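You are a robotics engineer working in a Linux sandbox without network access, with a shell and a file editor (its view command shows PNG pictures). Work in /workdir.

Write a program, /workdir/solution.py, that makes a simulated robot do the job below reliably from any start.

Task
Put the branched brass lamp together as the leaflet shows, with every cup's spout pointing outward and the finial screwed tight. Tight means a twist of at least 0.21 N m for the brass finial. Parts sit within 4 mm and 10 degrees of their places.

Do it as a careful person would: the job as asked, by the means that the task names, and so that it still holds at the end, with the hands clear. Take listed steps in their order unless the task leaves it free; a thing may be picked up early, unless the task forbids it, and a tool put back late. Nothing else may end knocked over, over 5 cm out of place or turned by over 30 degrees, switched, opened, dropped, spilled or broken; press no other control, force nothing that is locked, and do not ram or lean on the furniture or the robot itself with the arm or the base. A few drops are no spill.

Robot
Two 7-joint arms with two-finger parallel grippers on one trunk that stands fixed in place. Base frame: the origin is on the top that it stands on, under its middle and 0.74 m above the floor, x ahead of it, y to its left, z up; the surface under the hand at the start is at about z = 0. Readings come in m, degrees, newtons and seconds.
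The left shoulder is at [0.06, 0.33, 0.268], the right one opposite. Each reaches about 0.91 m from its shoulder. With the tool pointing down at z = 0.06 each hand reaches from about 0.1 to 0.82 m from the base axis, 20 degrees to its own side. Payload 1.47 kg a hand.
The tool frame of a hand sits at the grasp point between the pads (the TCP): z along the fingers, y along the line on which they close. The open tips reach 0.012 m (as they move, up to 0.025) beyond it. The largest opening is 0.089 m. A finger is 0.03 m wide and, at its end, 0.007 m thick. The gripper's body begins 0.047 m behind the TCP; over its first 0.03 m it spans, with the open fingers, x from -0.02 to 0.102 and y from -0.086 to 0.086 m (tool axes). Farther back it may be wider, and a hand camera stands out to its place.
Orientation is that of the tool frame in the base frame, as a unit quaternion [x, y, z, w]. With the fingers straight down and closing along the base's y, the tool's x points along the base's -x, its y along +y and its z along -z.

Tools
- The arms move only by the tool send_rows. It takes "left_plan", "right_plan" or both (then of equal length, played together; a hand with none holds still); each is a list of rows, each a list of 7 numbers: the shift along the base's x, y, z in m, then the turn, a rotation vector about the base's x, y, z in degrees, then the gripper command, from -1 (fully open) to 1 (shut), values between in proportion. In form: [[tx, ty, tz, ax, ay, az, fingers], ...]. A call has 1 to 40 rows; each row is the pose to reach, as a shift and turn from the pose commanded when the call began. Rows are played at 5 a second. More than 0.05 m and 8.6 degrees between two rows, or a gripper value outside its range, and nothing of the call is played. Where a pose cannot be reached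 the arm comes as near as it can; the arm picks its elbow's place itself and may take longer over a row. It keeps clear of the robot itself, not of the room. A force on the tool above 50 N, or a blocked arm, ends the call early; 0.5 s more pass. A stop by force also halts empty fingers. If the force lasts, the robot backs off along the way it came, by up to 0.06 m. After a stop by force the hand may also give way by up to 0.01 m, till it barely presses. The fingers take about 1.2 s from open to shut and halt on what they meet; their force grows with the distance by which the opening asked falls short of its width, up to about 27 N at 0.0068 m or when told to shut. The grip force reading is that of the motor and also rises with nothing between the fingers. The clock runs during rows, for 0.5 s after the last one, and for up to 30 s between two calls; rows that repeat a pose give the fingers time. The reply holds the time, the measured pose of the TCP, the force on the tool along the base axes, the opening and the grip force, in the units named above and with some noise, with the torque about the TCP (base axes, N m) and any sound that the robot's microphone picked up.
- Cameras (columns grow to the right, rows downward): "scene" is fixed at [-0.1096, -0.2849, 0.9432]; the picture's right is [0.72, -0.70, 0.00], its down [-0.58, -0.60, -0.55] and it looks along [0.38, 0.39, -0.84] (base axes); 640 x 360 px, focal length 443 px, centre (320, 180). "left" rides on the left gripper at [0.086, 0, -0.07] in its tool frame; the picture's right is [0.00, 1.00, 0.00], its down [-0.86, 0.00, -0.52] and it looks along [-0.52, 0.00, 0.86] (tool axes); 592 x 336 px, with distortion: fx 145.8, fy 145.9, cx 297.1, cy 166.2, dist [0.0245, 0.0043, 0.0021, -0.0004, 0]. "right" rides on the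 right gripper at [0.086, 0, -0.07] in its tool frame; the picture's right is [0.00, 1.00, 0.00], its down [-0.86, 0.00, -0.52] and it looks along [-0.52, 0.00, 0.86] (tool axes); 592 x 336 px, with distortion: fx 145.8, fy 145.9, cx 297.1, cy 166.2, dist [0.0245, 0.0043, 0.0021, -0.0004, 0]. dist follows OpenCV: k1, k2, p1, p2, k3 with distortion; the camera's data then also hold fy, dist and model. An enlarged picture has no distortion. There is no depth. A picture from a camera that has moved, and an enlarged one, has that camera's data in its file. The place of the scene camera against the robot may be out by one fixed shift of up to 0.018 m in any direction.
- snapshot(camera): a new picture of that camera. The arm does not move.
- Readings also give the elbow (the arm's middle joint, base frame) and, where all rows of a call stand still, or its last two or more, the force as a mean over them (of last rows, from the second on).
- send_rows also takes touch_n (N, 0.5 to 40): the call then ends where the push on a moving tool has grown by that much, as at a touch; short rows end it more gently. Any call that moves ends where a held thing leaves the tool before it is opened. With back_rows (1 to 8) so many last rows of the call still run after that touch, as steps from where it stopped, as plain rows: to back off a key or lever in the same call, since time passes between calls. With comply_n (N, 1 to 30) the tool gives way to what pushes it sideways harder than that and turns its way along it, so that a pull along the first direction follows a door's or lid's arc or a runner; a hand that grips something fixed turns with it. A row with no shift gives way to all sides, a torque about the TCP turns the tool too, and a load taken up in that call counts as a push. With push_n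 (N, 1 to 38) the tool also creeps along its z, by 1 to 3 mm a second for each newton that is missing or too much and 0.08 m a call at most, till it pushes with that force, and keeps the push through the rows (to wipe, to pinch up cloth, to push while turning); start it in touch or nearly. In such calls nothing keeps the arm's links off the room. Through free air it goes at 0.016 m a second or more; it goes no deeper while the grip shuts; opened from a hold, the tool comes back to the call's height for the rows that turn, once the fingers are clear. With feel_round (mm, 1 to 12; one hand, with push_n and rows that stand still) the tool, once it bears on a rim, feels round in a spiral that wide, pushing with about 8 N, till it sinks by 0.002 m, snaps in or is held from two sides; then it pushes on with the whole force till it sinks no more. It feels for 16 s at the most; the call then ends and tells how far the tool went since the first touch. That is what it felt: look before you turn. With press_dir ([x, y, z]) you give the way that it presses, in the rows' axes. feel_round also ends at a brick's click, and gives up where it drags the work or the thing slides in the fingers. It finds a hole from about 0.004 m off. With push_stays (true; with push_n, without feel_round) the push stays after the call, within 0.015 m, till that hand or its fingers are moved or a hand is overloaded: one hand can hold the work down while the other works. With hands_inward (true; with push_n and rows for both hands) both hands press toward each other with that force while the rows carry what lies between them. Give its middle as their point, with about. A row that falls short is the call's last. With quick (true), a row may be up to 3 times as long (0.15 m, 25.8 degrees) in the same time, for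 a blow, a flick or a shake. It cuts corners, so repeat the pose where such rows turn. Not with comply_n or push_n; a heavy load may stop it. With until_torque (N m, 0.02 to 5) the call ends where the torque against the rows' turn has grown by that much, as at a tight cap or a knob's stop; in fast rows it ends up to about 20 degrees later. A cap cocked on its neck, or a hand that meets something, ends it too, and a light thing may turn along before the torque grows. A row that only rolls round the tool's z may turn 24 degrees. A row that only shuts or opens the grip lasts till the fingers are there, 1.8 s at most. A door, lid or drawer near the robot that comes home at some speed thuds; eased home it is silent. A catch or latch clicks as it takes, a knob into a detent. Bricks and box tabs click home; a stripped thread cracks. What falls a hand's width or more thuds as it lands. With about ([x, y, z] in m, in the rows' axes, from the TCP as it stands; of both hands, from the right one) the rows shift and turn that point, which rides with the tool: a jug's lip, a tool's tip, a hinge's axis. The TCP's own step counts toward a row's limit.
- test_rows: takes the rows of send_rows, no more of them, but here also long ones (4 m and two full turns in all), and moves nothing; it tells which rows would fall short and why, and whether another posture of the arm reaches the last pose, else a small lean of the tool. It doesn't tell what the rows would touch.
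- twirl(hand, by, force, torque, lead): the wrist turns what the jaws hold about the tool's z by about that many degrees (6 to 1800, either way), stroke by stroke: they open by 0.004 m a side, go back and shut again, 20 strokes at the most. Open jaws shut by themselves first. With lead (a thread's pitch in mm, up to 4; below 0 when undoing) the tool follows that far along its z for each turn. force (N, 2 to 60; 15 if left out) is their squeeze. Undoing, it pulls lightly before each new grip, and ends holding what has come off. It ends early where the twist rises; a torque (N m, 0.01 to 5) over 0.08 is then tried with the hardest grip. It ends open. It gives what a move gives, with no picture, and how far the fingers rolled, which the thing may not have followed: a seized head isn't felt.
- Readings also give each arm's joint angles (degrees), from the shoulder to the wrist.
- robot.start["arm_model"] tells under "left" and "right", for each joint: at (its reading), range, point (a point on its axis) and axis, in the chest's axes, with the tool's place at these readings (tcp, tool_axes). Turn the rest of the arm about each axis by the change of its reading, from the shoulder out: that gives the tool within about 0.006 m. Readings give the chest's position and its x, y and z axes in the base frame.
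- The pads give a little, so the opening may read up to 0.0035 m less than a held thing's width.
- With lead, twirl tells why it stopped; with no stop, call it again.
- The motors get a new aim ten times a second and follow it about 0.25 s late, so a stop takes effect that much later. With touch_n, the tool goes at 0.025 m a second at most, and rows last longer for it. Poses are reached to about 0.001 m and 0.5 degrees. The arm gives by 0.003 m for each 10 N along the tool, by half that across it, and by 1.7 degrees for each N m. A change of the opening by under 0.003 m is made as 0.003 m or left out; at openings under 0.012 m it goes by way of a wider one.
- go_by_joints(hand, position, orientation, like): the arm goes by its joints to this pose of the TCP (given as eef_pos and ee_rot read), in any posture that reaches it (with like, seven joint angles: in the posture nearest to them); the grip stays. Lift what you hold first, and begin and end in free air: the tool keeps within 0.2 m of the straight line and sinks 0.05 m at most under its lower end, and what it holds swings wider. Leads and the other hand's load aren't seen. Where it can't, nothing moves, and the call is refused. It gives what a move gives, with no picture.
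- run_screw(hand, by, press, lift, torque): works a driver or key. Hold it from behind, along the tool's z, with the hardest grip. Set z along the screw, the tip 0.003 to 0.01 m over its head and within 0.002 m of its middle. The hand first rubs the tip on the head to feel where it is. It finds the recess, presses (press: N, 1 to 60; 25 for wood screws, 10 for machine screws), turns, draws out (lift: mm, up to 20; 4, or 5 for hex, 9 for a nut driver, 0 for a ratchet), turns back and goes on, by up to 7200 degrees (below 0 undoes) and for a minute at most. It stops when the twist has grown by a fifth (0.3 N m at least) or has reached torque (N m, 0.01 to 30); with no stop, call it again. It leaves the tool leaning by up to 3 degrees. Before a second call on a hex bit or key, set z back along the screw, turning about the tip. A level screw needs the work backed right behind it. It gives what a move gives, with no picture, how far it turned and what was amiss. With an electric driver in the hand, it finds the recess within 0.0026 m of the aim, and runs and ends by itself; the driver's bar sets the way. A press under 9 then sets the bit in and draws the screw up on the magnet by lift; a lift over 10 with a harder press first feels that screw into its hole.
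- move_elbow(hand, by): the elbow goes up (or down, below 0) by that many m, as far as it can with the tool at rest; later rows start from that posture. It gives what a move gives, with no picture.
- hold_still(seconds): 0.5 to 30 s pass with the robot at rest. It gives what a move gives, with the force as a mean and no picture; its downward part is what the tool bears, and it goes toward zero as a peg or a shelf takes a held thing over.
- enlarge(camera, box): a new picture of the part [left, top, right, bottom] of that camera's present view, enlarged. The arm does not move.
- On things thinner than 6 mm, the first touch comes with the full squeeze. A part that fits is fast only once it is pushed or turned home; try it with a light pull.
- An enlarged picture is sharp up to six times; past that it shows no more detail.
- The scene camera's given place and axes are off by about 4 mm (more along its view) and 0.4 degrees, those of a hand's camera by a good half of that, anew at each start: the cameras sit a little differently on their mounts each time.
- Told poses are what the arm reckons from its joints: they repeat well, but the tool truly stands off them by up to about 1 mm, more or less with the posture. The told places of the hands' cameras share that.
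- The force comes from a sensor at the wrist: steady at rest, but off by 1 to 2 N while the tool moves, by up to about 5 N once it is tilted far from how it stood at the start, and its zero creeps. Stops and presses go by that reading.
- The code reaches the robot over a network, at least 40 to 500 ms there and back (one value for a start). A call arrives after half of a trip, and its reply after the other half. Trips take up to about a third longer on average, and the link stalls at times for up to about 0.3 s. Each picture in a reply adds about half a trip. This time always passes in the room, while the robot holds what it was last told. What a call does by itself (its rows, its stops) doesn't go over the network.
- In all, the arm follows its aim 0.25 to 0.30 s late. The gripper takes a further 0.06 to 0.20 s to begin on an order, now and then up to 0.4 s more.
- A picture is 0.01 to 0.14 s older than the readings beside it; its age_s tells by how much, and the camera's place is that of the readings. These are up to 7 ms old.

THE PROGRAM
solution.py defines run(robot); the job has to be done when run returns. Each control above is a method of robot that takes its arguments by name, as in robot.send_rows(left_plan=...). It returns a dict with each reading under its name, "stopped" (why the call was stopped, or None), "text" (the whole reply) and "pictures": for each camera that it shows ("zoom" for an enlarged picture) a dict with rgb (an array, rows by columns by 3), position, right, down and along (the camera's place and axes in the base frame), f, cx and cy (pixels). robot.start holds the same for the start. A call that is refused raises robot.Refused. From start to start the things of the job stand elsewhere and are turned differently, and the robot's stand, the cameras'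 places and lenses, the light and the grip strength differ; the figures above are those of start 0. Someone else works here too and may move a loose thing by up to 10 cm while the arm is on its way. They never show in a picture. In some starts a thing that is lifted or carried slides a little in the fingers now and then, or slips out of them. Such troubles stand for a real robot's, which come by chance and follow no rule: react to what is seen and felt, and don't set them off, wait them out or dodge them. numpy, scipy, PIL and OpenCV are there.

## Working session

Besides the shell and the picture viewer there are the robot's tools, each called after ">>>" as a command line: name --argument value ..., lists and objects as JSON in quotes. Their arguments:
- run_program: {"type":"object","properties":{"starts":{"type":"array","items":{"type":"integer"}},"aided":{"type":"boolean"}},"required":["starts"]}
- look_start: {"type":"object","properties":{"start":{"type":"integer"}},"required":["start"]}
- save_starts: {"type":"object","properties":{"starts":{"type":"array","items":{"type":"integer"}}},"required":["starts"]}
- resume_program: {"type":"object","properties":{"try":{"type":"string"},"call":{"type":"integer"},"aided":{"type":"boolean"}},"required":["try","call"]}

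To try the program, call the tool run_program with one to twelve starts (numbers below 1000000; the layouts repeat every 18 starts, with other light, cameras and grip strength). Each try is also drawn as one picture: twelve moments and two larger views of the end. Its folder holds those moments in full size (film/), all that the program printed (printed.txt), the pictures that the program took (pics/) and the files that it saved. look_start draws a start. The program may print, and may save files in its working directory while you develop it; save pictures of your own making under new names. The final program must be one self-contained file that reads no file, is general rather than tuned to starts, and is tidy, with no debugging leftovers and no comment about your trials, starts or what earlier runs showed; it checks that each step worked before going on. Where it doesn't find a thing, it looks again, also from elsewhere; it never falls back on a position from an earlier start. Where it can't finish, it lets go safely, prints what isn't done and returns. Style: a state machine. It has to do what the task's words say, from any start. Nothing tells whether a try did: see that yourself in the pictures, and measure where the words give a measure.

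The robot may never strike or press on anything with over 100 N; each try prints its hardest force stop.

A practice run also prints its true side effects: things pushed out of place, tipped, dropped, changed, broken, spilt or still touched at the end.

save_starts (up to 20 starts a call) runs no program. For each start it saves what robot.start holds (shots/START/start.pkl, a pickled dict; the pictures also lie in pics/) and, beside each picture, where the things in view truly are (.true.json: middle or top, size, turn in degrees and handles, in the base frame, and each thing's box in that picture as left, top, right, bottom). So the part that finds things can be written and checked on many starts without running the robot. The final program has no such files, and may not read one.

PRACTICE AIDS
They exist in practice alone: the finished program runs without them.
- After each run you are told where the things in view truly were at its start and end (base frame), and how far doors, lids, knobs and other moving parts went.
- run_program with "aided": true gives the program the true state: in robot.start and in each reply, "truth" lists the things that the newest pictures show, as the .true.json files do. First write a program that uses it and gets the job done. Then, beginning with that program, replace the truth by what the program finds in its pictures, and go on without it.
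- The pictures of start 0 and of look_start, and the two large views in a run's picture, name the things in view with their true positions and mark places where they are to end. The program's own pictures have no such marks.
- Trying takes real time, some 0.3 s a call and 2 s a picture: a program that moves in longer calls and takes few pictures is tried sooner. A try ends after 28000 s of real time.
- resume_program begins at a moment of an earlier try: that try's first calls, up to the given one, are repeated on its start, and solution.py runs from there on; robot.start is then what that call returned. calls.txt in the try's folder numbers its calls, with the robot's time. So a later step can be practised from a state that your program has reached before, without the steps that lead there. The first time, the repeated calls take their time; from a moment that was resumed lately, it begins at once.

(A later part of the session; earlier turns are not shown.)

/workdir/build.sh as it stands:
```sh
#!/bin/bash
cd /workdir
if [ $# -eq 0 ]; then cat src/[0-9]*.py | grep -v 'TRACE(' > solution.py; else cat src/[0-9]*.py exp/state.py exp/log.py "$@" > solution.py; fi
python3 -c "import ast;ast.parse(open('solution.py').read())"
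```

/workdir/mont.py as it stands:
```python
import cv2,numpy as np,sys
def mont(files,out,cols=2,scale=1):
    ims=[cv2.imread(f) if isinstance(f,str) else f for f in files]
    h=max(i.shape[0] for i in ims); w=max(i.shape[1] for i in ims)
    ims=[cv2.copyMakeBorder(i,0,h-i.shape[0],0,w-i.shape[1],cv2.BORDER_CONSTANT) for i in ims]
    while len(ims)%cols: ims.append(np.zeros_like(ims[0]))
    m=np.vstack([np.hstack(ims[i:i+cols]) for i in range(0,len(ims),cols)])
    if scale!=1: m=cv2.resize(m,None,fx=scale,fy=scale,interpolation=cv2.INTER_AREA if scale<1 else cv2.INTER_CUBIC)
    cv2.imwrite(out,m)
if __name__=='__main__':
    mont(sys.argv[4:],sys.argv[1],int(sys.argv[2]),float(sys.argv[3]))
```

```bash
cd /workdir && cat src/8*.py; cat exp/log.py exp/state.py; ls exp; cat dev.py; cat t17.py
```

```text
# ---------------------------------------------------------------- the job

HOVER = 0.06
TIGHT = 0.3
PATIENCE = 24


def around(thing, margin=0.01):
    """The corners of a box round a thing."""
    points = thing.kind.shape.points
    return thing.pose(corners(*np.c_[points.min(0) - margin, points.max(0) + margin]))


class Job:
    """The state machine: each state is a method that returns the next state, or None at the end.

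    prepare -> survey -> choose -> pick -> carry -> thread or plug -> let_go or screw -> choose ... -> inspect
    A part that cannot be fitted as it is held goes by set_down; every Trouble leads to recover.
    """

    def __init__(self, robot):
        self.arms = Arms(Link(robot))
        self.table = self.arms.table
        self.hand = self.arms.hands[0]
        self.thing = None
        self.stance = None
        self.tight = False
        self.inspected = False
        self.most_fitted = 0
        self.patience, self.troubles, self.surveys = PATIENCE, 0, 0

    @property
    def to_do(self):
        return lacking(LEAFLET_ORDER, self.table.lamp)

    def run(self, state):
        while state and self.patience > 0:
            TRACE('state', self, state)
            try:
                state = state()
            except Trouble as trouble:
                print(f'{state.__name__}: {trouble}')
                self.troubles += 1
                self.patience -= 2
                state = self.recover
        self.finish()

    def take_on(self, thing):
        """Count a part as fitted; a lamp that has grown renews the patience."""
        self.table.lamp.append(thing)
        self.inspected = False
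        if len(self.table.lamp) > self.most_fitted:
            self.most_fitted = len(self.table.lamp)
            self.patience, self.troubles, self.surveys = PATIENCE, 0, 0
            for hand in self.arms.hands:
                hand.failed = []

    # ------------------------------------------------------------ looking

    def prepare(self):
        """Lift both hands clear, take them to their sides and calibrate their cameras."""
        for hand in self.arms.hands:
            hand.glide(hand.pose.shifted(0.06 * UP))
            hand.glide(Pose([min(hand.pose.p[0], 0.5), hand.pose.p[1], 0.39], hand.pose.R))
        for hand in sorted(self.arms.hands, key=lambda hand: -hand.side * hand.pose.p[1]):
            for y, azimuth in [(0.55, 165), (0.45, 120), (0.5, 0)]:
                self.arms.travel(hand, Pose([0.36, y * hand.side, 0.4], facing(azimuth * hand.side)))
                if hand.calibrate():
                    break
        return self.survey

    def survey(self):
        """Look over the whole table, make sure of what is known and find what is missing."""
        table = self.table
        zones = [self.arms.photograph_half(hand, self.surveys) for hand in (self.hand, self.arms.other(self.hand))]
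        views = zones[0][0] + zones[1][0]
        self.surveys += 1
        self.patience -= 2
        if not table.of(LEAFLET):
            leaflet = find_leaflet([zone[0][-1] for zone in zones])
            table.things += [leaflet, Thing(WALL, leaflet.pose)]
        trays = [tray for zone in zones for tray in find_trays(*zone)]
        if len(trays) >= len(table.of(*TRAYS)):
            table.things = [thing for thing in table.things if thing.kind not in TRAYS] + trays
        for thing in table.loose(*LEAFLET_ORDER):
            if not table.refit(showing(views, thing), thing):
                table.forget(thing)
        if not table.follow_lamp(zones, views):
            print('survey: the foot of the lamp is not in sight')
            return self.survey
        table.check_lamp(views)
        known = table.of(LEAFLET, FOOT, *LEAFLET_ORDER)
        table.things += find_parts(zones, lacking(LEAFLET_ORDER, known + [self.hand.held] * bool(self.hand.held)), known)
        return self.carry if self.hand.held else self.choose

    def inspect(self):
        """Look at the lamp from all round: where it stands, and whether its parts sit right."""
        zone = self.arms.photograph_lamp(self.hand)
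        self.patience -= 1
        if not self.table.follow_lamp([zone], zone[0]):
            return self.survey
        self.table.check_lamp(zone[0])
        self.inspected = True
        return self.carry if self.hand.held else self.choose

    # ------------------------------------------------------------ taking a part

    def in_lamp(self, hand, thing):
        """Like upright and lying: the places that a part may be put at, and how far the hand may lean on it."""
        return self.table.places(thing.kind), thing.kind.lean

    def upright(self, hand, thing):
        return self.table.spots(self.arms.space(hand, thing), thing, turn(EY, 6.5 * (thing.kind is ARM))), 60

    def lying(self, hand, thing):
        space = self.arms.space(hand, thing)
        places = [pose for roll in (-90, 90) for pose in self.table.spots(space, thing, turn(EX, roll))]
        return open_to_slanted_grip(space, thing.kind, places), 180

    def options(self, wanted):
        """What to take next and where to put it, best first; what is in the way of the wanted parts is moved."""
        wanted.sort(key=lambda thing: (thing is not self.thing) * np.linalg.norm(thing.middle - self.table.foot.middle))
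        covered = [thing for thing in wanted if self.table.covered(thing)]
        aims = [self.in_lamp, self.upright, self.lying]
        yield from [(thing, aim) for aim in aims for thing in wanted if thing not in covered]
        yield from [(thing, aim) for thing in self.table.neighbours(wanted) for aim in aims[1:]]
        yield from [(thing, aim) for aim in aims for thing in covered]

    def choose(self):
        """Decide which part comes next, which hand takes it and how."""
        if not self.to_do:
            return self.reach_finial if not self.tight else self.inspect if not self.inspected else None
        self.patience -= 1
        wanted = self.table.loose(self.to_do[0])
        if not wanted:
            print(f'choose: no {self.to_do[0].name} is in sight')
            return self.survey
        for thing, aim in self.options(wanted):
            bound, choice = np.inf, None
            for hand in sorted(self.arms.hands, key=lambda hand: -hand.side * thing.middle[1]):
                extra = 0.3 * (hand is not self.hand) + 6 * max(-hand.side * thing.middle[1], 0)
                if extra < bound:
                    stance = plan_picking(self.arms.space(hand), self.arms.space(hand, thing), thing,
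                                          *aim(hand, thing), bound - extra)
                    if stance:
                        bound, choice = stance.price + extra, (hand, thing, stance)
            if choice:
                self.hand, self.thing, self.stance = choice
                return self.pick
        raise Trouble(f'no way was found to take the {self.to_do[0].name}')

    def pick(self):
        """Make sure of the part from close by, grip it and lift it."""
        hand, thing, table = self.hand, self.thing, self.table
        kind, hold, lift = thing.kind, self.stance.hold, HOVER * way_up(self.stance.pose)
        grip = thing.pose.inv() * self.stance.pose
        hand.hold = hold
        hand.set_jaws(hold.width + JAW_ROOM)
        self.arms.send(hand, self.stance.pose.shifted(lift), self.stance.joints)
        view = hand.look(around(thing, 0.03))
        if not table.refit([view], thing):
            print(f'pick: the {kind.name} is not where it was')
            hand.failed.append(self.stance.pose)
            table.forget(thing)
            return self.survey
        for other in table.loose(*TRAYS, *LEAFLET_ORDER):
            if other is not thing and np.linalg.norm(other.middle - thing.middle) < other.kind.shape.radius + 0.07:
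                table.adjust([view], other)
        pose = thing.pose * grip
        if self.arms.space(hand).crowding(pose, self.stance.joints, hold.width + JAW_ROOM, 0.0002) == np.inf:
            return self.choose
        hand.glide(pose.shifted(0.75 * lift))
        if hand.feel(pose, 4) > 0.002:
            raise Trouble(f'the hand met something on its way to the {kind.name}')
        hand.set_jaws(0)
        if abs(hand.width - hold.width + 0.001) > 0.003:
            raise Trouble(f'the fingers missed the {kind.name}')
        grasp = hand.pose.inv() * thing.pose
        hand.held, hand.grasp = thing, grasp.shifted(-grasp(hold.point)[1] * EY)
        table.forget(thing)
        hand.glide(hand.pose.shifted(lift), 0.012)
        hand.regard(hand.look(around(Thing(kind, hand.load))))
        return self.carry

    def carry(self):
        """Take the held part over the lamp, if it is the next one and can be fitted as it is held."""
        hand, kind = self.hand, self.hand.held.kind
        places = self.table.places(kind) if self.to_do[:1] == [kind] else []
        self.stance = plan_placing(self.arms.space(hand), hand.hold, hand.grasp, places, kind.lean + 6, least=0.0004)
        if not self.stance:
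            return self.set_down
        lowest = (self.stance.pose * hand.grasp)(kind.shape.points)[:, 2].min()
        self.arms.send(hand, self.stance.pose.shifted((ROD_TOP + 0.025 - lowest) * UP), self.stance.joints)
        return self.thread if kind.seat else self.plug

    # ------------------------------------------------------------ fitting it

    def lose_lamp(self):
        print('the lamp is not where it was')
        self.hand.failed.append(self.stance.pose)
        return self.inspect

    def thread(self):
        """Find the tip of the rod from two sides and lower the held part over it."""
        hand, kind, over = self.hand, self.hand.held.kind, self.hand.pose
        tip = Thing(ROD_TIP, self.table.foot.pose)
        views = []
        for side in (-1, 1):
            hand.glide(over.shifted(level(over.R @ [-0.03, 0.045 * side, 0])))
            views.append(hand.look(np.vstack([around(tip), around(Thing(kind, hand.load))]), 3))
            hand.regard(views[-1])
        if kind is FINIAL and np.linalg.norm(hand.grasp(np.outer([0, 0.03], UP))[:, :2], axis=1).max() > 0.0018:
            return self.set_down
        result = self.table.measure(views, tip, spread([0.004, 0.004, 0.001], [0.1, 0.1, 0]), tries=100, slack=0)
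        if result.found < 0.65:
            return self.lose_lamp()
        self.table.move_lamp(result.pose(ROD_TOP * UP))
        place = Pose(self.table.seats(kind)[0].p, turn(UP, hand.load.yaw))
        self.enter(place.shifted((ROD_TOP - kind.seat) * UP), 0.0045 if kind is FINIAL else 0.003)
        if kind is FINIAL:
            self.thing.pose, hand.held = hand.load, None
            self.table.things.append(self.thing)
            self.take_on(self.thing)
            self.tight = False
            return self.screw
        self.seat(place)
        return self.let_go

    def plug(self):
        """Find the hole in the hub or the socket of the arm, and lower the held part into it."""
        hand, kind, table = self.hand, self.hand.held.kind, self.table
        place = self.stance.pose * hand.grasp
        support = min(table.fitted(HUB if kind is ARM else ARM), key=lambda part: np.linalg.norm(part.middle - place.p))
        seat = support.pose.inv() * place
        view = hand.look(around(table.foot, 0.03))
        result = table.measure([view], table.foot, spread([0.003, 0.003, 0.0005], [0.1, 0.1, 0]))
        if result.found < 0.55:
            return self.lose_lamp()
        table.move_lamp(result.pose.p)
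        views = []
        for height in (0.06, 0.028 if kind is ARM else 0.04):
            hand.glide(hand.bringing((support.pose * seat).shifted(height * UP)))
            views.append(hand.look(np.vstack([around(support), around(Thing(kind, hand.load))]), 3))
            hand.regard(views[-1])
            doubt = spread([0.0015, 0.0015, 0.001], [0.2, 0.2, 4] if kind is ARM else [2, 2, 3])
            result = table.measure(views, support, doubt)
            if result.found < 0.55:
                return self.lose_lamp()
            if kind is ARM:
                table.move_hub(result.pose)
            support.pose = result.pose
        place = support.pose * seat
        place = Pose(place.p, turn(UP, place.yaw))
        self.enter(place.shifted((0.015 if kind is ARM else 0.014) * UP))
        self.seat(place)
        return self.let_go

    def enter(self, mouth, allowed=0.003):
        """Lower the held part past the pose at which it meets its mate, and feel for the way in if it catches."""
        hand = self.hand
        hand.glide(hand.bringing(mouth.shifted(0.012 * UP)))
        hand.glide(hand.bringing(mouth.shifted(0.004 * UP)))
        short = hand.feel(hand.bringing(mouth.shifted(-0.006 * UP)), 2.5, 0.002)
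        TRACE('entry', self, mouth, short)
        if short > allowed:
            hand.follow([hand.pose] * 2, push_n=8, feel_round=3, press_dir=[0, 0, -1])
            TRACE('round', self, mouth, short)
            if hand.load.p[2] > mouth.p[2] - 0.001:
                raise Trouble(f'the {hand.held.kind.name} does not go in')

    def seat(self, place):
        """Lower the held part until it is borne, which has to be at its place."""
        hand, kind = self.hand, self.hand.held.kind
        for height, newtons, step in [(0.006, 8, 0.005), (-0.005, 3, 0.002)]:
            goal = hand.pose.shifted((place.p[2] + height - hand.load.p[2]) * UP)
            if goal.p[2] < hand.pose.p[2] - 0.001 and hand.feel(goal, newtons, step) > 0.002:
                break
        TRACE('seated', self, place, 0)
        if abs(hand.load.p[2] - place.p[2]) > 0.0035:
            raise Trouble(f'the {kind.name} does not come to rest at its place')

    def leave(self):
        """Release the held part and back away; returns whether it is then seen where it was left."""
        hand, thing = self.hand, self.hand.held
        thing.pose = hand.load
        hand.release()
        self.table.things.append(thing)
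        hand.glide(hand.pose.shifted(HOVER * way_up(hand.pose)), 0.012)
        if self.table.refit([hand.look(around(thing), 3)], thing):
            return True
        print(f'the {thing.kind.name} is not where it was put')
        self.table.forget(thing)
        return False

    def let_go(self):
        """Release the fitted part and see that it sits right; if not, it will be gripped anew."""
        if not self.leave():
            return self.survey
        if self.table.sits_right(self.thing.kind, self.thing.pose):
            self.take_on(self.thing)
        else:
            print(f'let_go: the {self.thing.kind.name} sits askew')
        return self.choose

    def screw(self):
        """Turn the finial down its thread, until it is at its seat and a new grip turns it no further."""
        hand, finial = self.hand, self.table.fitted(FINIAL)[0]
        self.patience -= 1
        firm, turned = hand.twirl(1080, TIGHT)
        finial.pose = Pose([*finial.pose.p[:2], hand.load.p[2]])
        if not self.table.refit([hand.look(around(finial), 3)], finial):
< truncated lines 312-414 >
...lan' in k else _LAST[0]); _LAST[0] = h
    if r.get('stopped') or 'push_n' in k or control in ('twirl', 'hold_still') or 'sound' in r:
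        log('   call', control, {a: b for a, b in k.items() if 'plan' not in a and a not in ('like', 'position', 'orientation')}, mm(r[h + '_eef_pos']), 'F', r[h + '_ft_force'], 'M', r[h + '_moment'], 'w', r[h + '_width'],
            '|', (r.get('stopped') or '').replace('the force on the tool changed by as much as was asked', 'TOUCH').split('; the commanded')[0].replace('stopped in ', '').replace(' (left hand)', '').replace(' (right hand)', ''),
            {a: b for a, b in r.items() if not a.startswith(('left', 'right', 'chest', 'stopped')) and a not in ('text', 'stopped', 'time', 'pictures', 'truth')} or '')
    return r
Link.__call__ = _logged_call
_look = Hand.look
def _logged_look(self, points, *a, **k):
    v = _look(self, points, *a, **k)
    n = len(_VIEWS); v.number = n
    cv2.imwrite('v%03d.png' % n, v.rgb[:, :, ::-1])
    _VIEWS.append(dict(f=v.f, centre=v.centre, tool=(v.tool.p, v.tool.R), mount=(self.mount.p, self.mount.R), hand=self.name, width=self.width,
                       held=self.held and (self.held.kind.name, _P(self.grasp)), fits=[],
                       time=self.link.readings['time'], truth=self.link.readings.get('truth'), joints=self.joints))
    return v
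Hand.look = _logged_look
class _Stop(Exception): pass
_CPU = [time.process_time()]
def TRACE(what, *a):
    if what == 'state':
        job, state = a
        if not _STATES: pickle.dump({k: v for k, v in job.hand.link.readings.items()}, open('start.pkl', 'wb'))
        _STATES.append((_CALLS[0], dump_state(job, state.__name__)))
        pickle.dump(_STATES, open('states.pkl', 'wb')); pickle.dump(_VIEWS, open('views.pkl', 'wb'))
        extra = ''
        if state.__name__ in ('pick', 'thread', 'plug') and job.stance:
            s = job.stance; extra = 'price %.1f lean %.0f az %.0f q %s' % (s.price, np.degrees(np.arcsin(-s.pose.R[2, 0])), s.pose.yaw, np.round(s.joints))
        if state.__name__ == 'pick': extra += ' at %s tilt %.0f hold %d' % (mm(job.thing.middle), job.thing.pose.tilt, job.thing.kind.holds.index(s.hold))
        log('STATE', state.__name__, job.hand.name, job.thing and job.thing.kind.name, len(job.table.lamp), 'cpu %.1f' % (time.process_time() - _CPU[0]), extra); _CPU[0] = time.process_time()
        if STOP(job, state.__name__): raise _Stop
    elif what == 'measure':
        thing, views, r = a
        for v in views: _VIEWS[v.number]['fits'].append((_NAMES[thing.kind], _P(r.pose)))
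        m = thing.kind.shape.middle
        log('   fit', thing.kind.name, [v.number for v in views], 'found %.2f n %d' % (r.found, r.count), mm(r.pose(m)), 'moved', mm(r.pose(m) - thing.pose(m)), rv(r.pose.R @ thing.pose.R.T))
    elif what == 'regard':
        h, v, r = a
        _VIEWS[v.number]['fits'].append((h.held.kind.name, _P(r.pose)))
        g = v.tool.inv() * r.pose; k = h.held.kind
        log('   regard', k.name, v.number, 'found %.2f n %d' % (r.found, r.count), 'grip', mm(g(h.hold.point)), 'moved', mm(g(h.hold.point) - h.grasp(h.hold.point)), rv(g.R @ h.grasp.R.T), 'w', mm(h.width))
    elif what == 'find':
        best = max(a[1], default=(0, ''))
        if best[0] > 0.6: log('   find %.2f' % a[0], best, mm(a[2].middle), 'tilt %.0f yaw %.0f' % (a[2].pose.tilt, a[2].pose.yaw))
    elif what in ('entry', 'round', 'seated'):
        job, place, short = a; h = job.hand
        log('  ', what, 'off', mm(h.load.p - place.p), rv(h.load.R @ place.R.T), 'short', mm(short), 'F', h.read('ft_force'), 'M', h.read('moment'))
    else: log('  ', what, *a)
_run = run
RESUME = None
def run(robot):
    try:
        if RESUME:
            import base64
            calls, start, state = pickle.loads(base64.b64decode(RESUME))
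            class R:
                def __getattr__(self, k): return getattr(robot, k)
            r = R(); r.start = {**start, **{k: v for k, v in robot.start.items() if k != 'pictures'}}
            _CALLS[0] = calls
            job = Job(r); job.run(load_state(job, state))
        else: _run(robot)
    except _Stop: pass
    finally: pickle.dump(_VIEWS, open('views.pkl', 'wb'))


KINDS = {k.name: k for k in [FOOT, *LEAFLET_ORDER, HOLDER, LEAFLET, WALL, POST, PEDESTAL, ROD_TIP]}
KINDS.update({'tray0': TRAYS[0], 'tray1': TRAYS[1]})
_NAMES = {v: k for k, v in KINDS.items()}
def _P(p): return None if p is None else (p.p.tolist(), p.R.tolist())
_HOLDS = [h for k in dict.fromkeys(LEAFLET_ORDER) for h in k.holds]
def _H(h): return h and _HOLDS.index(h)
def dump_state(job, state):
    T = job.table
    every = list(dict.fromkeys(T.things + [t for t in [job.thing] + [h.held for h in job.arms.hands] if t]))
    ix = lambda t: None if t is None else every.index(t)
    plain = lambda o: {k: v for k, v in vars(o).items() if isinstance(v, (int, float, bool, str))}
    return dict(state=state, every=[(_NAMES[t.kind], _P(t.pose)) for t in every], things=[ix(t) for t in T.things], lamp=[ix(t) for t in T.lamp],
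                thing=ix(job.thing), hand=job.arms.hands.index(job.hand), job=plain(job),
                stance=job.stance and (_P(job.stance.pose), job.stance.joints.tolist(), float(job.stance.price), _H(job.stance.hold)),
                hands=[dict(mount=_P(h.mount), bias=h.bias.tolist(), opening=h.opening, held=ix(h.held), grasp=_P(h.grasp), hold=_H(h.hold), joints=h.joints.tolist()) for h in job.arms.hands])
def load_state(job, d):
    every = [Thing(KINDS[k], Pose(*p)) for k, p in d['every']]
    at = lambda i: None if i is None else every[i]
    job.table.things = [every[i] for i in d['things'] if every[i].kind is not HOLDER]; job.table.lamp = [every[i] for i in d['lamp']]
    job.thing = at(d['thing']); job.hand = job.arms.hands[d['hand']]; vars(job).update(d['job'])
    job.stance = d['stance'] and Stance(Pose(*d['stance'][0]), np.array(d['stance'][1]), d['stance'][2], 0)
    if job.stance and len(d['stance']) > 3 and d['stance'][3] is not None: job.stance.hold = _HOLDS[d['stance'][3]]
    for h, e in zip(job.arms.hands, d['hands']):
        h.hold = _HOLDS[e['hold']] if e.get('hold') is not None else (every[e['held']].kind.holds[0] if e['held'] is not None else None)
        h.mount = Pose(*e['mount']); h.bias = np.array(e['bias']); h.opening = e['opening']; h.held = at(e['held']); h.grasp = e['grasp'] and Pose(*e['grasp'])
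    return getattr(job, d['state'])
e1.py
e2.py
e3.py
e4.py
e5.py
e6.py
e7.py
e8.py
kin0.py
lib0.py
log.py
state.py
import glob,os,sys,time
for _f in sorted(glob.glob('/workdir/src/[0-9]*.py')): exec(compile(open(_f).read(),_f,'exec'))
import pickle
exec(open('/workdir/exp/state.py').read())
TRACE=lambda *a:None
from mont import mont
np.set_printoptions(precision=4,suppress=True,linewidth=200)
def load(run,name='log.pkl'): return pickle.load(open(glob.glob(f'/workdir/runs/{run}*')[0]+'/'+name,'rb'))
def told(pic):
    return Pose(pic['position'],Rotation.from_matrix(np.array([pic['right'],pic['down'],pic['along']]).T).as_matrix())
def draw(view,items,im=None,gain=1.3,up=1,others=()):
    if im is None:
        im=np.clip(view.rgb[:,:,::-1]*float(gain),0,255).astype(np.uint8)
        if up!=1: im=cv2.resize(im,None,fx=up,fy=up,interpolation=cv2.INTER_CUBIC)
    for shape,pose in items:
        e=Edges(view,shape,pose,0.001,others)
        ok=(e.strength*np.exp(-.5*(e.offset/1.3)**2)).max(1)>.2 if len(e.points) else []
        for p,k in zip(e.pixels,ok):
            cv2.circle(im,tuple(int(x) for x in np.round(((p+.5)*up-.5)*16)),16,(255,255,0) if k else (0,0,255),-1,cv2.LINE_AA,4)
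    return im
def ortho(view,o,ex,ey,xr,yr,res=0.0001,grid=0.005,gain=1.0):
    xs=np.arange(xr[0],xr[1],res); ys=np.arange(yr[1],yr[0],-res)
    P=np.array(o)+xs[None,:,None]*np.array(ex)+ys[:,None,None]*np.array(ey)
    uv=view.project(P)[0].astype(np.float32)
    im=cv2.remap(np.clip(view.rgb[:,:,::-1]*float(gain),0,255).astype(np.uint8),uv,None,cv2.INTER_CUBIC)
    if grid:
        ov=im.copy()
        for x in np.arange(np.ceil(xr[0]/grid),xr[1]/grid)*grid:
            u=int(round((x-xr[0])/res)); cv2.line(ov,(u,0),(u,im.shape[0]),(255,255,255),1)
            for I in (im,ov): cv2.putText(I,'%d'%round(x*1e3),(u+1,12),0,.35,(0,255,255),1)
        for y in np.arange(np.ceil(yr[0]/grid),yr[1]/grid)*grid:
            v=int(round((yr[1]-y)/res)); cv2.line(ov,(0,v),(im.shape[1],v),(255,255,255),1)
            for I in (im,ov): cv2.putText(I,'%d'%round(y*1e3),(1,v-2),0,.35,(0,255,255),1)
        im=cv2.addWeighted(im,.7,ov,.3,0)
    return im
def toolpose(l,h=None):
    h=h or l['hand']; return Pose(l['r'][h+'_eef_pos'],Rotation.from_quat(l['r'][h+'_ee_rot']).as_matrix())
from scipy.optimize import least_squares
def shapefit(make,v0,obs,prior=1.0,rounds=3,free=None,reach=0.0015):
    """obs: list of (views, pose, doubt or None, key); fits shape parameters and poses."""
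    v=np.array(v0,float); v0=v.copy(); poses=[o[1] for o in obs]
    for rd in range(rounds):
        rows=[]
        for i,(views,_,D,key) in enumerate(obs):
            sh=make(v,key); shs=[make(v+0.05*np.eye(len(v))[j],key) for j in range(len(v))]
            if D is not None and rd==0: poses[i]=fit(views,sh,poses[i],D).pose
            for w in views:
                e=Edges(w,sh,poses[i],reach,count=500)
                if not len(e.points): continue
                def pts(s):
                    en=poses[i](s.points[sh.edges[e.edge]]); return en[:,0]+e.share[:,None]*(en[:,1]-en[:,0])
                Js=np.array([((pts(s)-e.points)*e.pull).sum(1)/0.05 for s in shs]).T
                Jp=np.zeros((len(Js),6*len(obs)))
                if D is not None: Jp[:,6*i:6*i+6]=np.c_[e.pull,np.cross(e.points-poses[i](sh.middle),e.pull)]@D
                rows.append((np.c_[Js*prior,Jp],e.offset,e.strength))
        J=np.vstack([r[0] for r in rows]); off=np.vstack([r[1] for r in rows]); st=np.vstack([r[2] for r in rows])**2
        x=np.zeros(J.shape[1]); x0=np.r_[(v-v0)/prior,np.zeros(6*len(obs))]
        for wd in np.geomspace(4 if rd==0 else 2,1.2,15):
            miss=off-(J@x)[:,None]; W=st*np.exp(-.5*(miss/wd)**2); W/=W.sum(1,keepdims=True)+.1
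            x+=np.linalg.solve(.25/wd**2*(J.T*W.sum(1))@J+np.eye(len(x)),.25/wd**2*(W*miss).sum(1)@J-(x+x0))
        for i,(views,_,D,key) in enumerate(obs):
            if D is not None:
                s=D@x[len(v)+6*i:len(v)+6*i+6]; poses[i]=poses[i].turned(Rotation.from_rotvec(s[3:]).as_matrix(),poses[i](make(v,key).middle)).shifted(s[:3])
        v=v+x[:len(v)]*prior
    print('rms',np.sqrt((W*miss**2).sum()/W.sum()),'inl',(W.sum(1)>.3).mean())
    return v,poses
def calib(ls):
    o=[]
    for l in ls:
        v=View(l['pic'],MOUNT); f=fit([v],fingers(l['r'][l['hand']+'_width']),Pose(),spread([.003,.003,.005],[.1,.1,.2],MOUNT.R),tries=100)
        C=MOUNT.inv()*f.pose.inv()*MOUNT; print('calib',l['hand'],l['tag'],C.p*1e3,Rotation.from_matrix(C.R).as_rotvec(degrees=True),round(f.found,2),f.count); o.append(C)
    return o
def views(run,start=None):
    d=glob.glob(f'/workdir/runs/{run}*' if start is None else f'/workdir/runs/{run}_start{start}')[0]
    out=[]
    for n,l in enumerate(pickle.load(open(d+'/views.pkl','rb'))):
        tool=Pose(*l['tool']); v=View(cv2.imread(d+'/v%03d.png'%n)[:,:,::-1].copy(),l['f'],l['centre'],tool,Pose(*l['mount']),l['width'])
        v.load=[(KINDS[l['held'][0]].shape,tool*Pose(*l['held'][1]))] if l.get('held') else []; v.info=l; v.number=n; out.append(v)
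    return out
def truths(s):
    import json
    d={}
    for f in glob.glob(f'/workdir/shots/{s%18}/pics/*.true.json'):
        for t in json.load(open(f))['things']: d[(t['name'],tuple(t['centre']))]=t
    return list(d.values())
def calibrated(run,s,rot=False):
    V=views(run,s); F=np.array([t for t in truths(s) if 'foot' in t['name']][0]['centre'])*[1,1,0]
    for k in (0,8):
        v=V[k]; w=v.info['width']; keep=v.fingers; v.fingers=[]
        f=fit([v],fingers(w),v.tool,spread([.003,.003,.005],[.1,.1,.3],v.camera.R),tries=100); v.fingers=keep
        mount=f.pose.inv()*v.camera; A=[];b=[]
        for u in V[k+5:k+8]:
            u.camera=u.tool*mount
            g=fit([u],FOOT.shape,Pose(F),spread(.004,[.5,.5,0]))
            A.append(np.c_[np.eye(3),np.cross(g.pose.p-u.tool.p,u.tool.R.T).T]); b.append(g.pose.p)
        A=np.vstack(A+[np.c_[np.zeros((3,3)),np.eye(3)*.1]]); b=np.concatenate(b+[np.zeros(3)])
        x=np.linalg.lstsq(A,b,rcond=None)[0]
        if rot: mount=mount.turned(Rotation.from_rotvec(x[3:]).as_matrix(),np.zeros(3))
        for u in V[k:k+8]: u.camera=u.tool*mount
    return V,F
def rundir(run,s): return glob.glob(f'/workdir/runs/{run}*_start{s}')[0]
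class FakeRobot:
    Refused=KeyError
    def __init__(self,start): self.start=start
def offline(run,s,k=-1):
    d=rundir(run,s); job=Job(FakeRobot(pickle.load(open(d+'/start.pkl','rb'))))
    st=pickle.load(open(d+'/states.pkl','rb')); state=load_state(job,st[k][1]); return job,state
def mm(v): return np.round(np.asarray(v)*1e3,1)
def put(hand,joints):
    p,R=hand.chain.forward(joints)[:2]; r=hand.link.readings; hand.bias=np.zeros(3)
    r[hand.name+'_joint angles']=list(joints); r[hand.name+'_eef_pos']=p[0]; r[hand.name+'_ee_rot']=Rotation.from_matrix(R[0]).as_quat()
from dev import *
run=sys.argv[1]; verbose=len(sys.argv)>3
def desc(s): return 'p%.1f lean %3.0f az %4.0f q %s'%(s.price,np.degrees(np.arcsin(-s.pose.R[2,0])),s.pose.yaw,np.round(s.joints).astype(int))
for s in eval(sys.argv[2]):
    st=pickle.load(open(rundir(run,s)+'/states.pkl','rb'))
    job,_=offline(run,s,[i for i,(c,d) in enumerate(st) if d['state']=='choose'][0]); T=job.table; print('start',s); n=0; t00=time.time(); worst=0; downs=0
    while job.to_do and n<32:
        n+=1; t0=time.time()
        if not T.loose(job.to_do[0]): break
        try: job.choose()
        except Trouble as e: print('  TROUBLE',e,[(mm(t.middle),round(t.pose.tilt),round(t.pose.yaw)) for t in T.loose(job.to_do[0])]); break
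        h,t,st=job.hand,job.thing,job.stance; k=t.kind; g=st.pose.inv()*t.pose; T.things.remove(t); t1=time.time(); hold=st.hold
        pl=k is job.to_do[0] and plan_placing(job.arms.space(h),hold,g,T.places(k),k.lean+6,least=.0004); where='lamp'; was=(mm(t.middle).astype(int),round(t.pose.tilt))
        if not pl:
            for aim in (job.upright,job.lying):
                pl=plan_placing(job.arms.space(h),hold,g,aim(h,t)[0],180,least=.0004); where=aim.__name__
                if pl: break
            downs+=1
        if not pl: print('NO PLACE'); break
        t.pose=pl.pose*g; T.things.append(t)
        if where=='lamp': T.lamp.append(t)
        if verbose or st.price>5 or where!='lamp' or h.side*was[0][1]<-60: print('  %-10s %-5s %4.1fs'%(k.name,h.name,t1-t0),*was,desc(st),'h%d'%k.holds.index(hold),mm(g(hold.point)),'->',where,mm(t.middle).astype(int) if where!='lamp' else '',desc(pl))
    print('  done',len(T.lamp),'downs',downs,'%.0fs'%(time.time()-t00),flush=True)
```

```bash
cd /workdir && sed -n '300,400p' src/80_job.py; sed -n 1,22p exp/log.py; cat exp/e7.py
```

```text
            self.take_on(self.thing)
        else:
            print(f'let_go: the {self.thing.kind.name} sits askew')
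        return self.choose

    def screw(self):
        """Turn the finial down its thread, until it is at its seat and a new grip turns it no further."""
        hand, finial = self.hand, self.table.fitted(FINIAL)[0]
        self.patience -= 1
        firm, turned = hand.twirl(1080, TIGHT)
        finial.pose = Pose([*finial.pose.p[:2], hand.load.p[2]])
        if not self.table.refit([hand.look(around(finial), 3)], finial):
            raise Trouble('the finial is not seen on the rod')
        if firm and turned < 15 and finial.pose.p[2] < FINIAL.seat + 0.003:
            self.tight = True
            hand.glide(hand.pose.shifted(0.075 * UP), 0.012)
            return self.choose
        if firm and turned < 15:
            print('screw: the finial binds above its seat')
            hand.twirl(-360, 2 * TIGHT)
        elif abs(finial.pose.p[2] - hand.load.p[2]) > 0.003:
            hand.glide(hand.pose.shifted((finial.pose.p[2] - hand.load.p[2]) * UP))
        return self.screw

    def reach_finial(self):
        """Bring the open fingers round a finial that is on the rod but not yet tight."""
        hand, finial = self.hand, self.table.fitted(FINIAL)[0]
        hand.hold = FINIAL.holds[0]
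        hand.grasp = Grip(hand.hold, 0, 1, 0, 0).pose.inv()
        hand.set_jaws(hand.hold.width + JAW_ROOM)
        self.arms.send(hand, hand.bringing(Pose(finial.pose.p + 0.07 * UP)))
        if not self.table.refit([hand.look(around(finial), 3)], finial):
            raise Trouble('the finial is not seen on the rod')
        if hand.feel(hand.bringing(Pose(finial.pose.p)), 4) > 0.002:
            raise Trouble('the hand met something on its way to the finial')
        return self.screw

    # ------------------------------------------------------------ other ways out

    def set_down(self):
        """Put the held part on a free spot, from where it can be gripped anew."""
        hand, thing = self.hand, self.hand.held
        thing.pose, space = hand.load, self.arms.space(hand)
        for aim in (self.upright, self.lying, lambda *_: (self.table.spots(space, thing, thing.pose.R), 180)):
            self.stance = plan_placing(space, hand.hold, hand.grasp, aim(hand, thing)[0], 180, least=0.0004)
            if self.stance:
                break
        else:
            raise Trouble(f'there is no free spot for the {thing.kind.name}')
        place = self.stance.pose * hand.grasp
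        self.arms.send(hand, self.stance.pose.shifted(0.05 * UP), self.stance.joints)
        if hand.find_load():
            hand.glide(hand.bringing(place.shifted(0.01 * UP)))
        hand.feel(hand.bringing(place.shifted(-0.004 * UP)), 1.5, 0.002)
        return self.choose if self.leave() else self.survey

    def get_clear(self):
        """Let things settle, open the fingers unless they hold a part, and back away gently."""
        hand = self.hand
        hand.link('hold_still', seconds=1)
        if hand.empty:
            hand.held = None
        if not hand.held and hand.hold:
            hand.set_jaws(max(hand.width, hand.hold.width) + JAW_ROOM)
        if hand.pose.p[2] < 0.33:
            hand.feel(hand.pose.shifted(HOVER * way_up(hand.pose)), 10)

    def recover(self):
        """Get clear after a trouble and try again, each time going further back."""
        hand = self.hand
        if self.stance:
            hand.failed.append(self.stance.pose)
        self.get_clear()
        if not hand.held:
            return self.survey
        if not hand.find_load():
            return self.set_down
        return [self.set_down, self.carry, self.inspect][self.troubles % 3]

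    def finish(self):
        """Put down what is still held, take the hands clear and tell what is not done."""
        try:
            if self.patience <= 0:
                self.get_clear()
            if self.hand.held:
                self.set_down()
            for hand in (self.hand, self.arms.other(self.hand)):
                self.arms.park(hand)
        except Trouble as trouble:
            print(f'finish: {trouble}')
        undone = [f'{self.to_do.count(kind)} x {kind.name} not fitted' for kind in dict.fromkeys(self.to_do)]
        undone += ['finial not screwed tight'] * (not self.tight)
        print('Not done: ' + ', '.join(undone) if undone else 'The lamp is put together and its finial is tight.')


def run(robot):
    job = Job(robot)
    job.run(job.prepare)


import builtins, pickle, time
np.set_printoptions(precision=4, suppress=True, linewidth=200)
_LOG = open('log.txt', 'w')
_VIEWS, _LINK, _STATES, _CALLS = [], [], [], [0]
STOP = lambda job, state: False
def log(*a): builtins.print(('%6.1f #%d' % (_LINK[0].readings['time'], _CALLS[0])) if _LINK else '', *a, file=_LOG, flush=True)
def print(*a): log('PRINT', *a); builtins.print(*a)
def mm(v): return np.round(np.asarray(v) * 1e3, 1)
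def rv(R): return np.round(Rotation.from_matrix(R).as_rotvec(degrees=True), 1)
_call = Link.__call__; _LAST = ['left']
def _logged_call(self, control, **k):
    if not _LINK: _LINK.append(self)
    _CALLS[0] += 1
    r = _call(self, control, **k)
    h = k.get('hand') or ('left' if 'left_plan' in k else 'right' if 'right_plan' in k else _LAST[0]); _LAST[0] = h
    if r.get('stopped') or 'push_n' in k or control in ('twirl', 'hold_still') or 'sound' in r:
        log('   call', control, {a: b for a, b in k.items() if 'plan' not in a and a not in ('like', 'position', 'orientation')}, mm(r[h + '_eef_pos']), 'F', r[h + '_ft_force'], 'M', r[h + '_moment'], 'w', r[h + '_width'],
            '|', (r.get('stopped') or '').replace('the force on the tool changed by as much as was asked', 'TOUCH').split('; the commanded')[0].replace('stopped in ', '').replace(' (left hand)', '').replace(' (right hand)', ''),
            {a: b for a, b in r.items() if not a.startswith(('left', 'right', 'chest', 'stopped')) and a not in ('text', 'stopped', 'time', 'pictures', 'truth')} or '')
    return r
_run2 = run
def run(robot):
    foot = [t for t in robot.start['truth'] if 'foot' in t['name']][0]['centre']
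    if abs(foot[1] - 0.094) < 0.002:
        Job.to_do = property(lambda self: [k for k in lacking(LEAFLET_ORDER, self.table.lamp) if k not in (ARM, CUP)])
    _run2(robot)
```

View /workdir/start0/pics/000_scene.png

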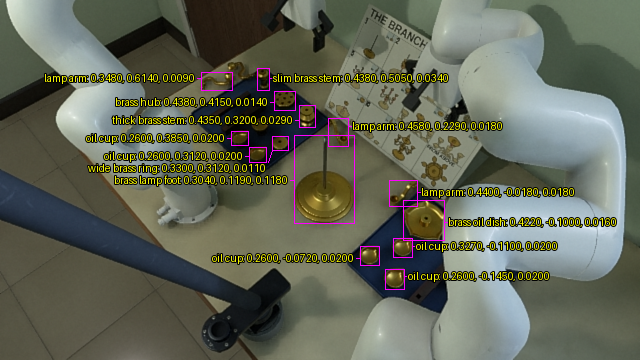

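```bash
cd /workdir && : > exp/e0.py && ./build.sh exp/e0.py
```

```text
(no output)
```

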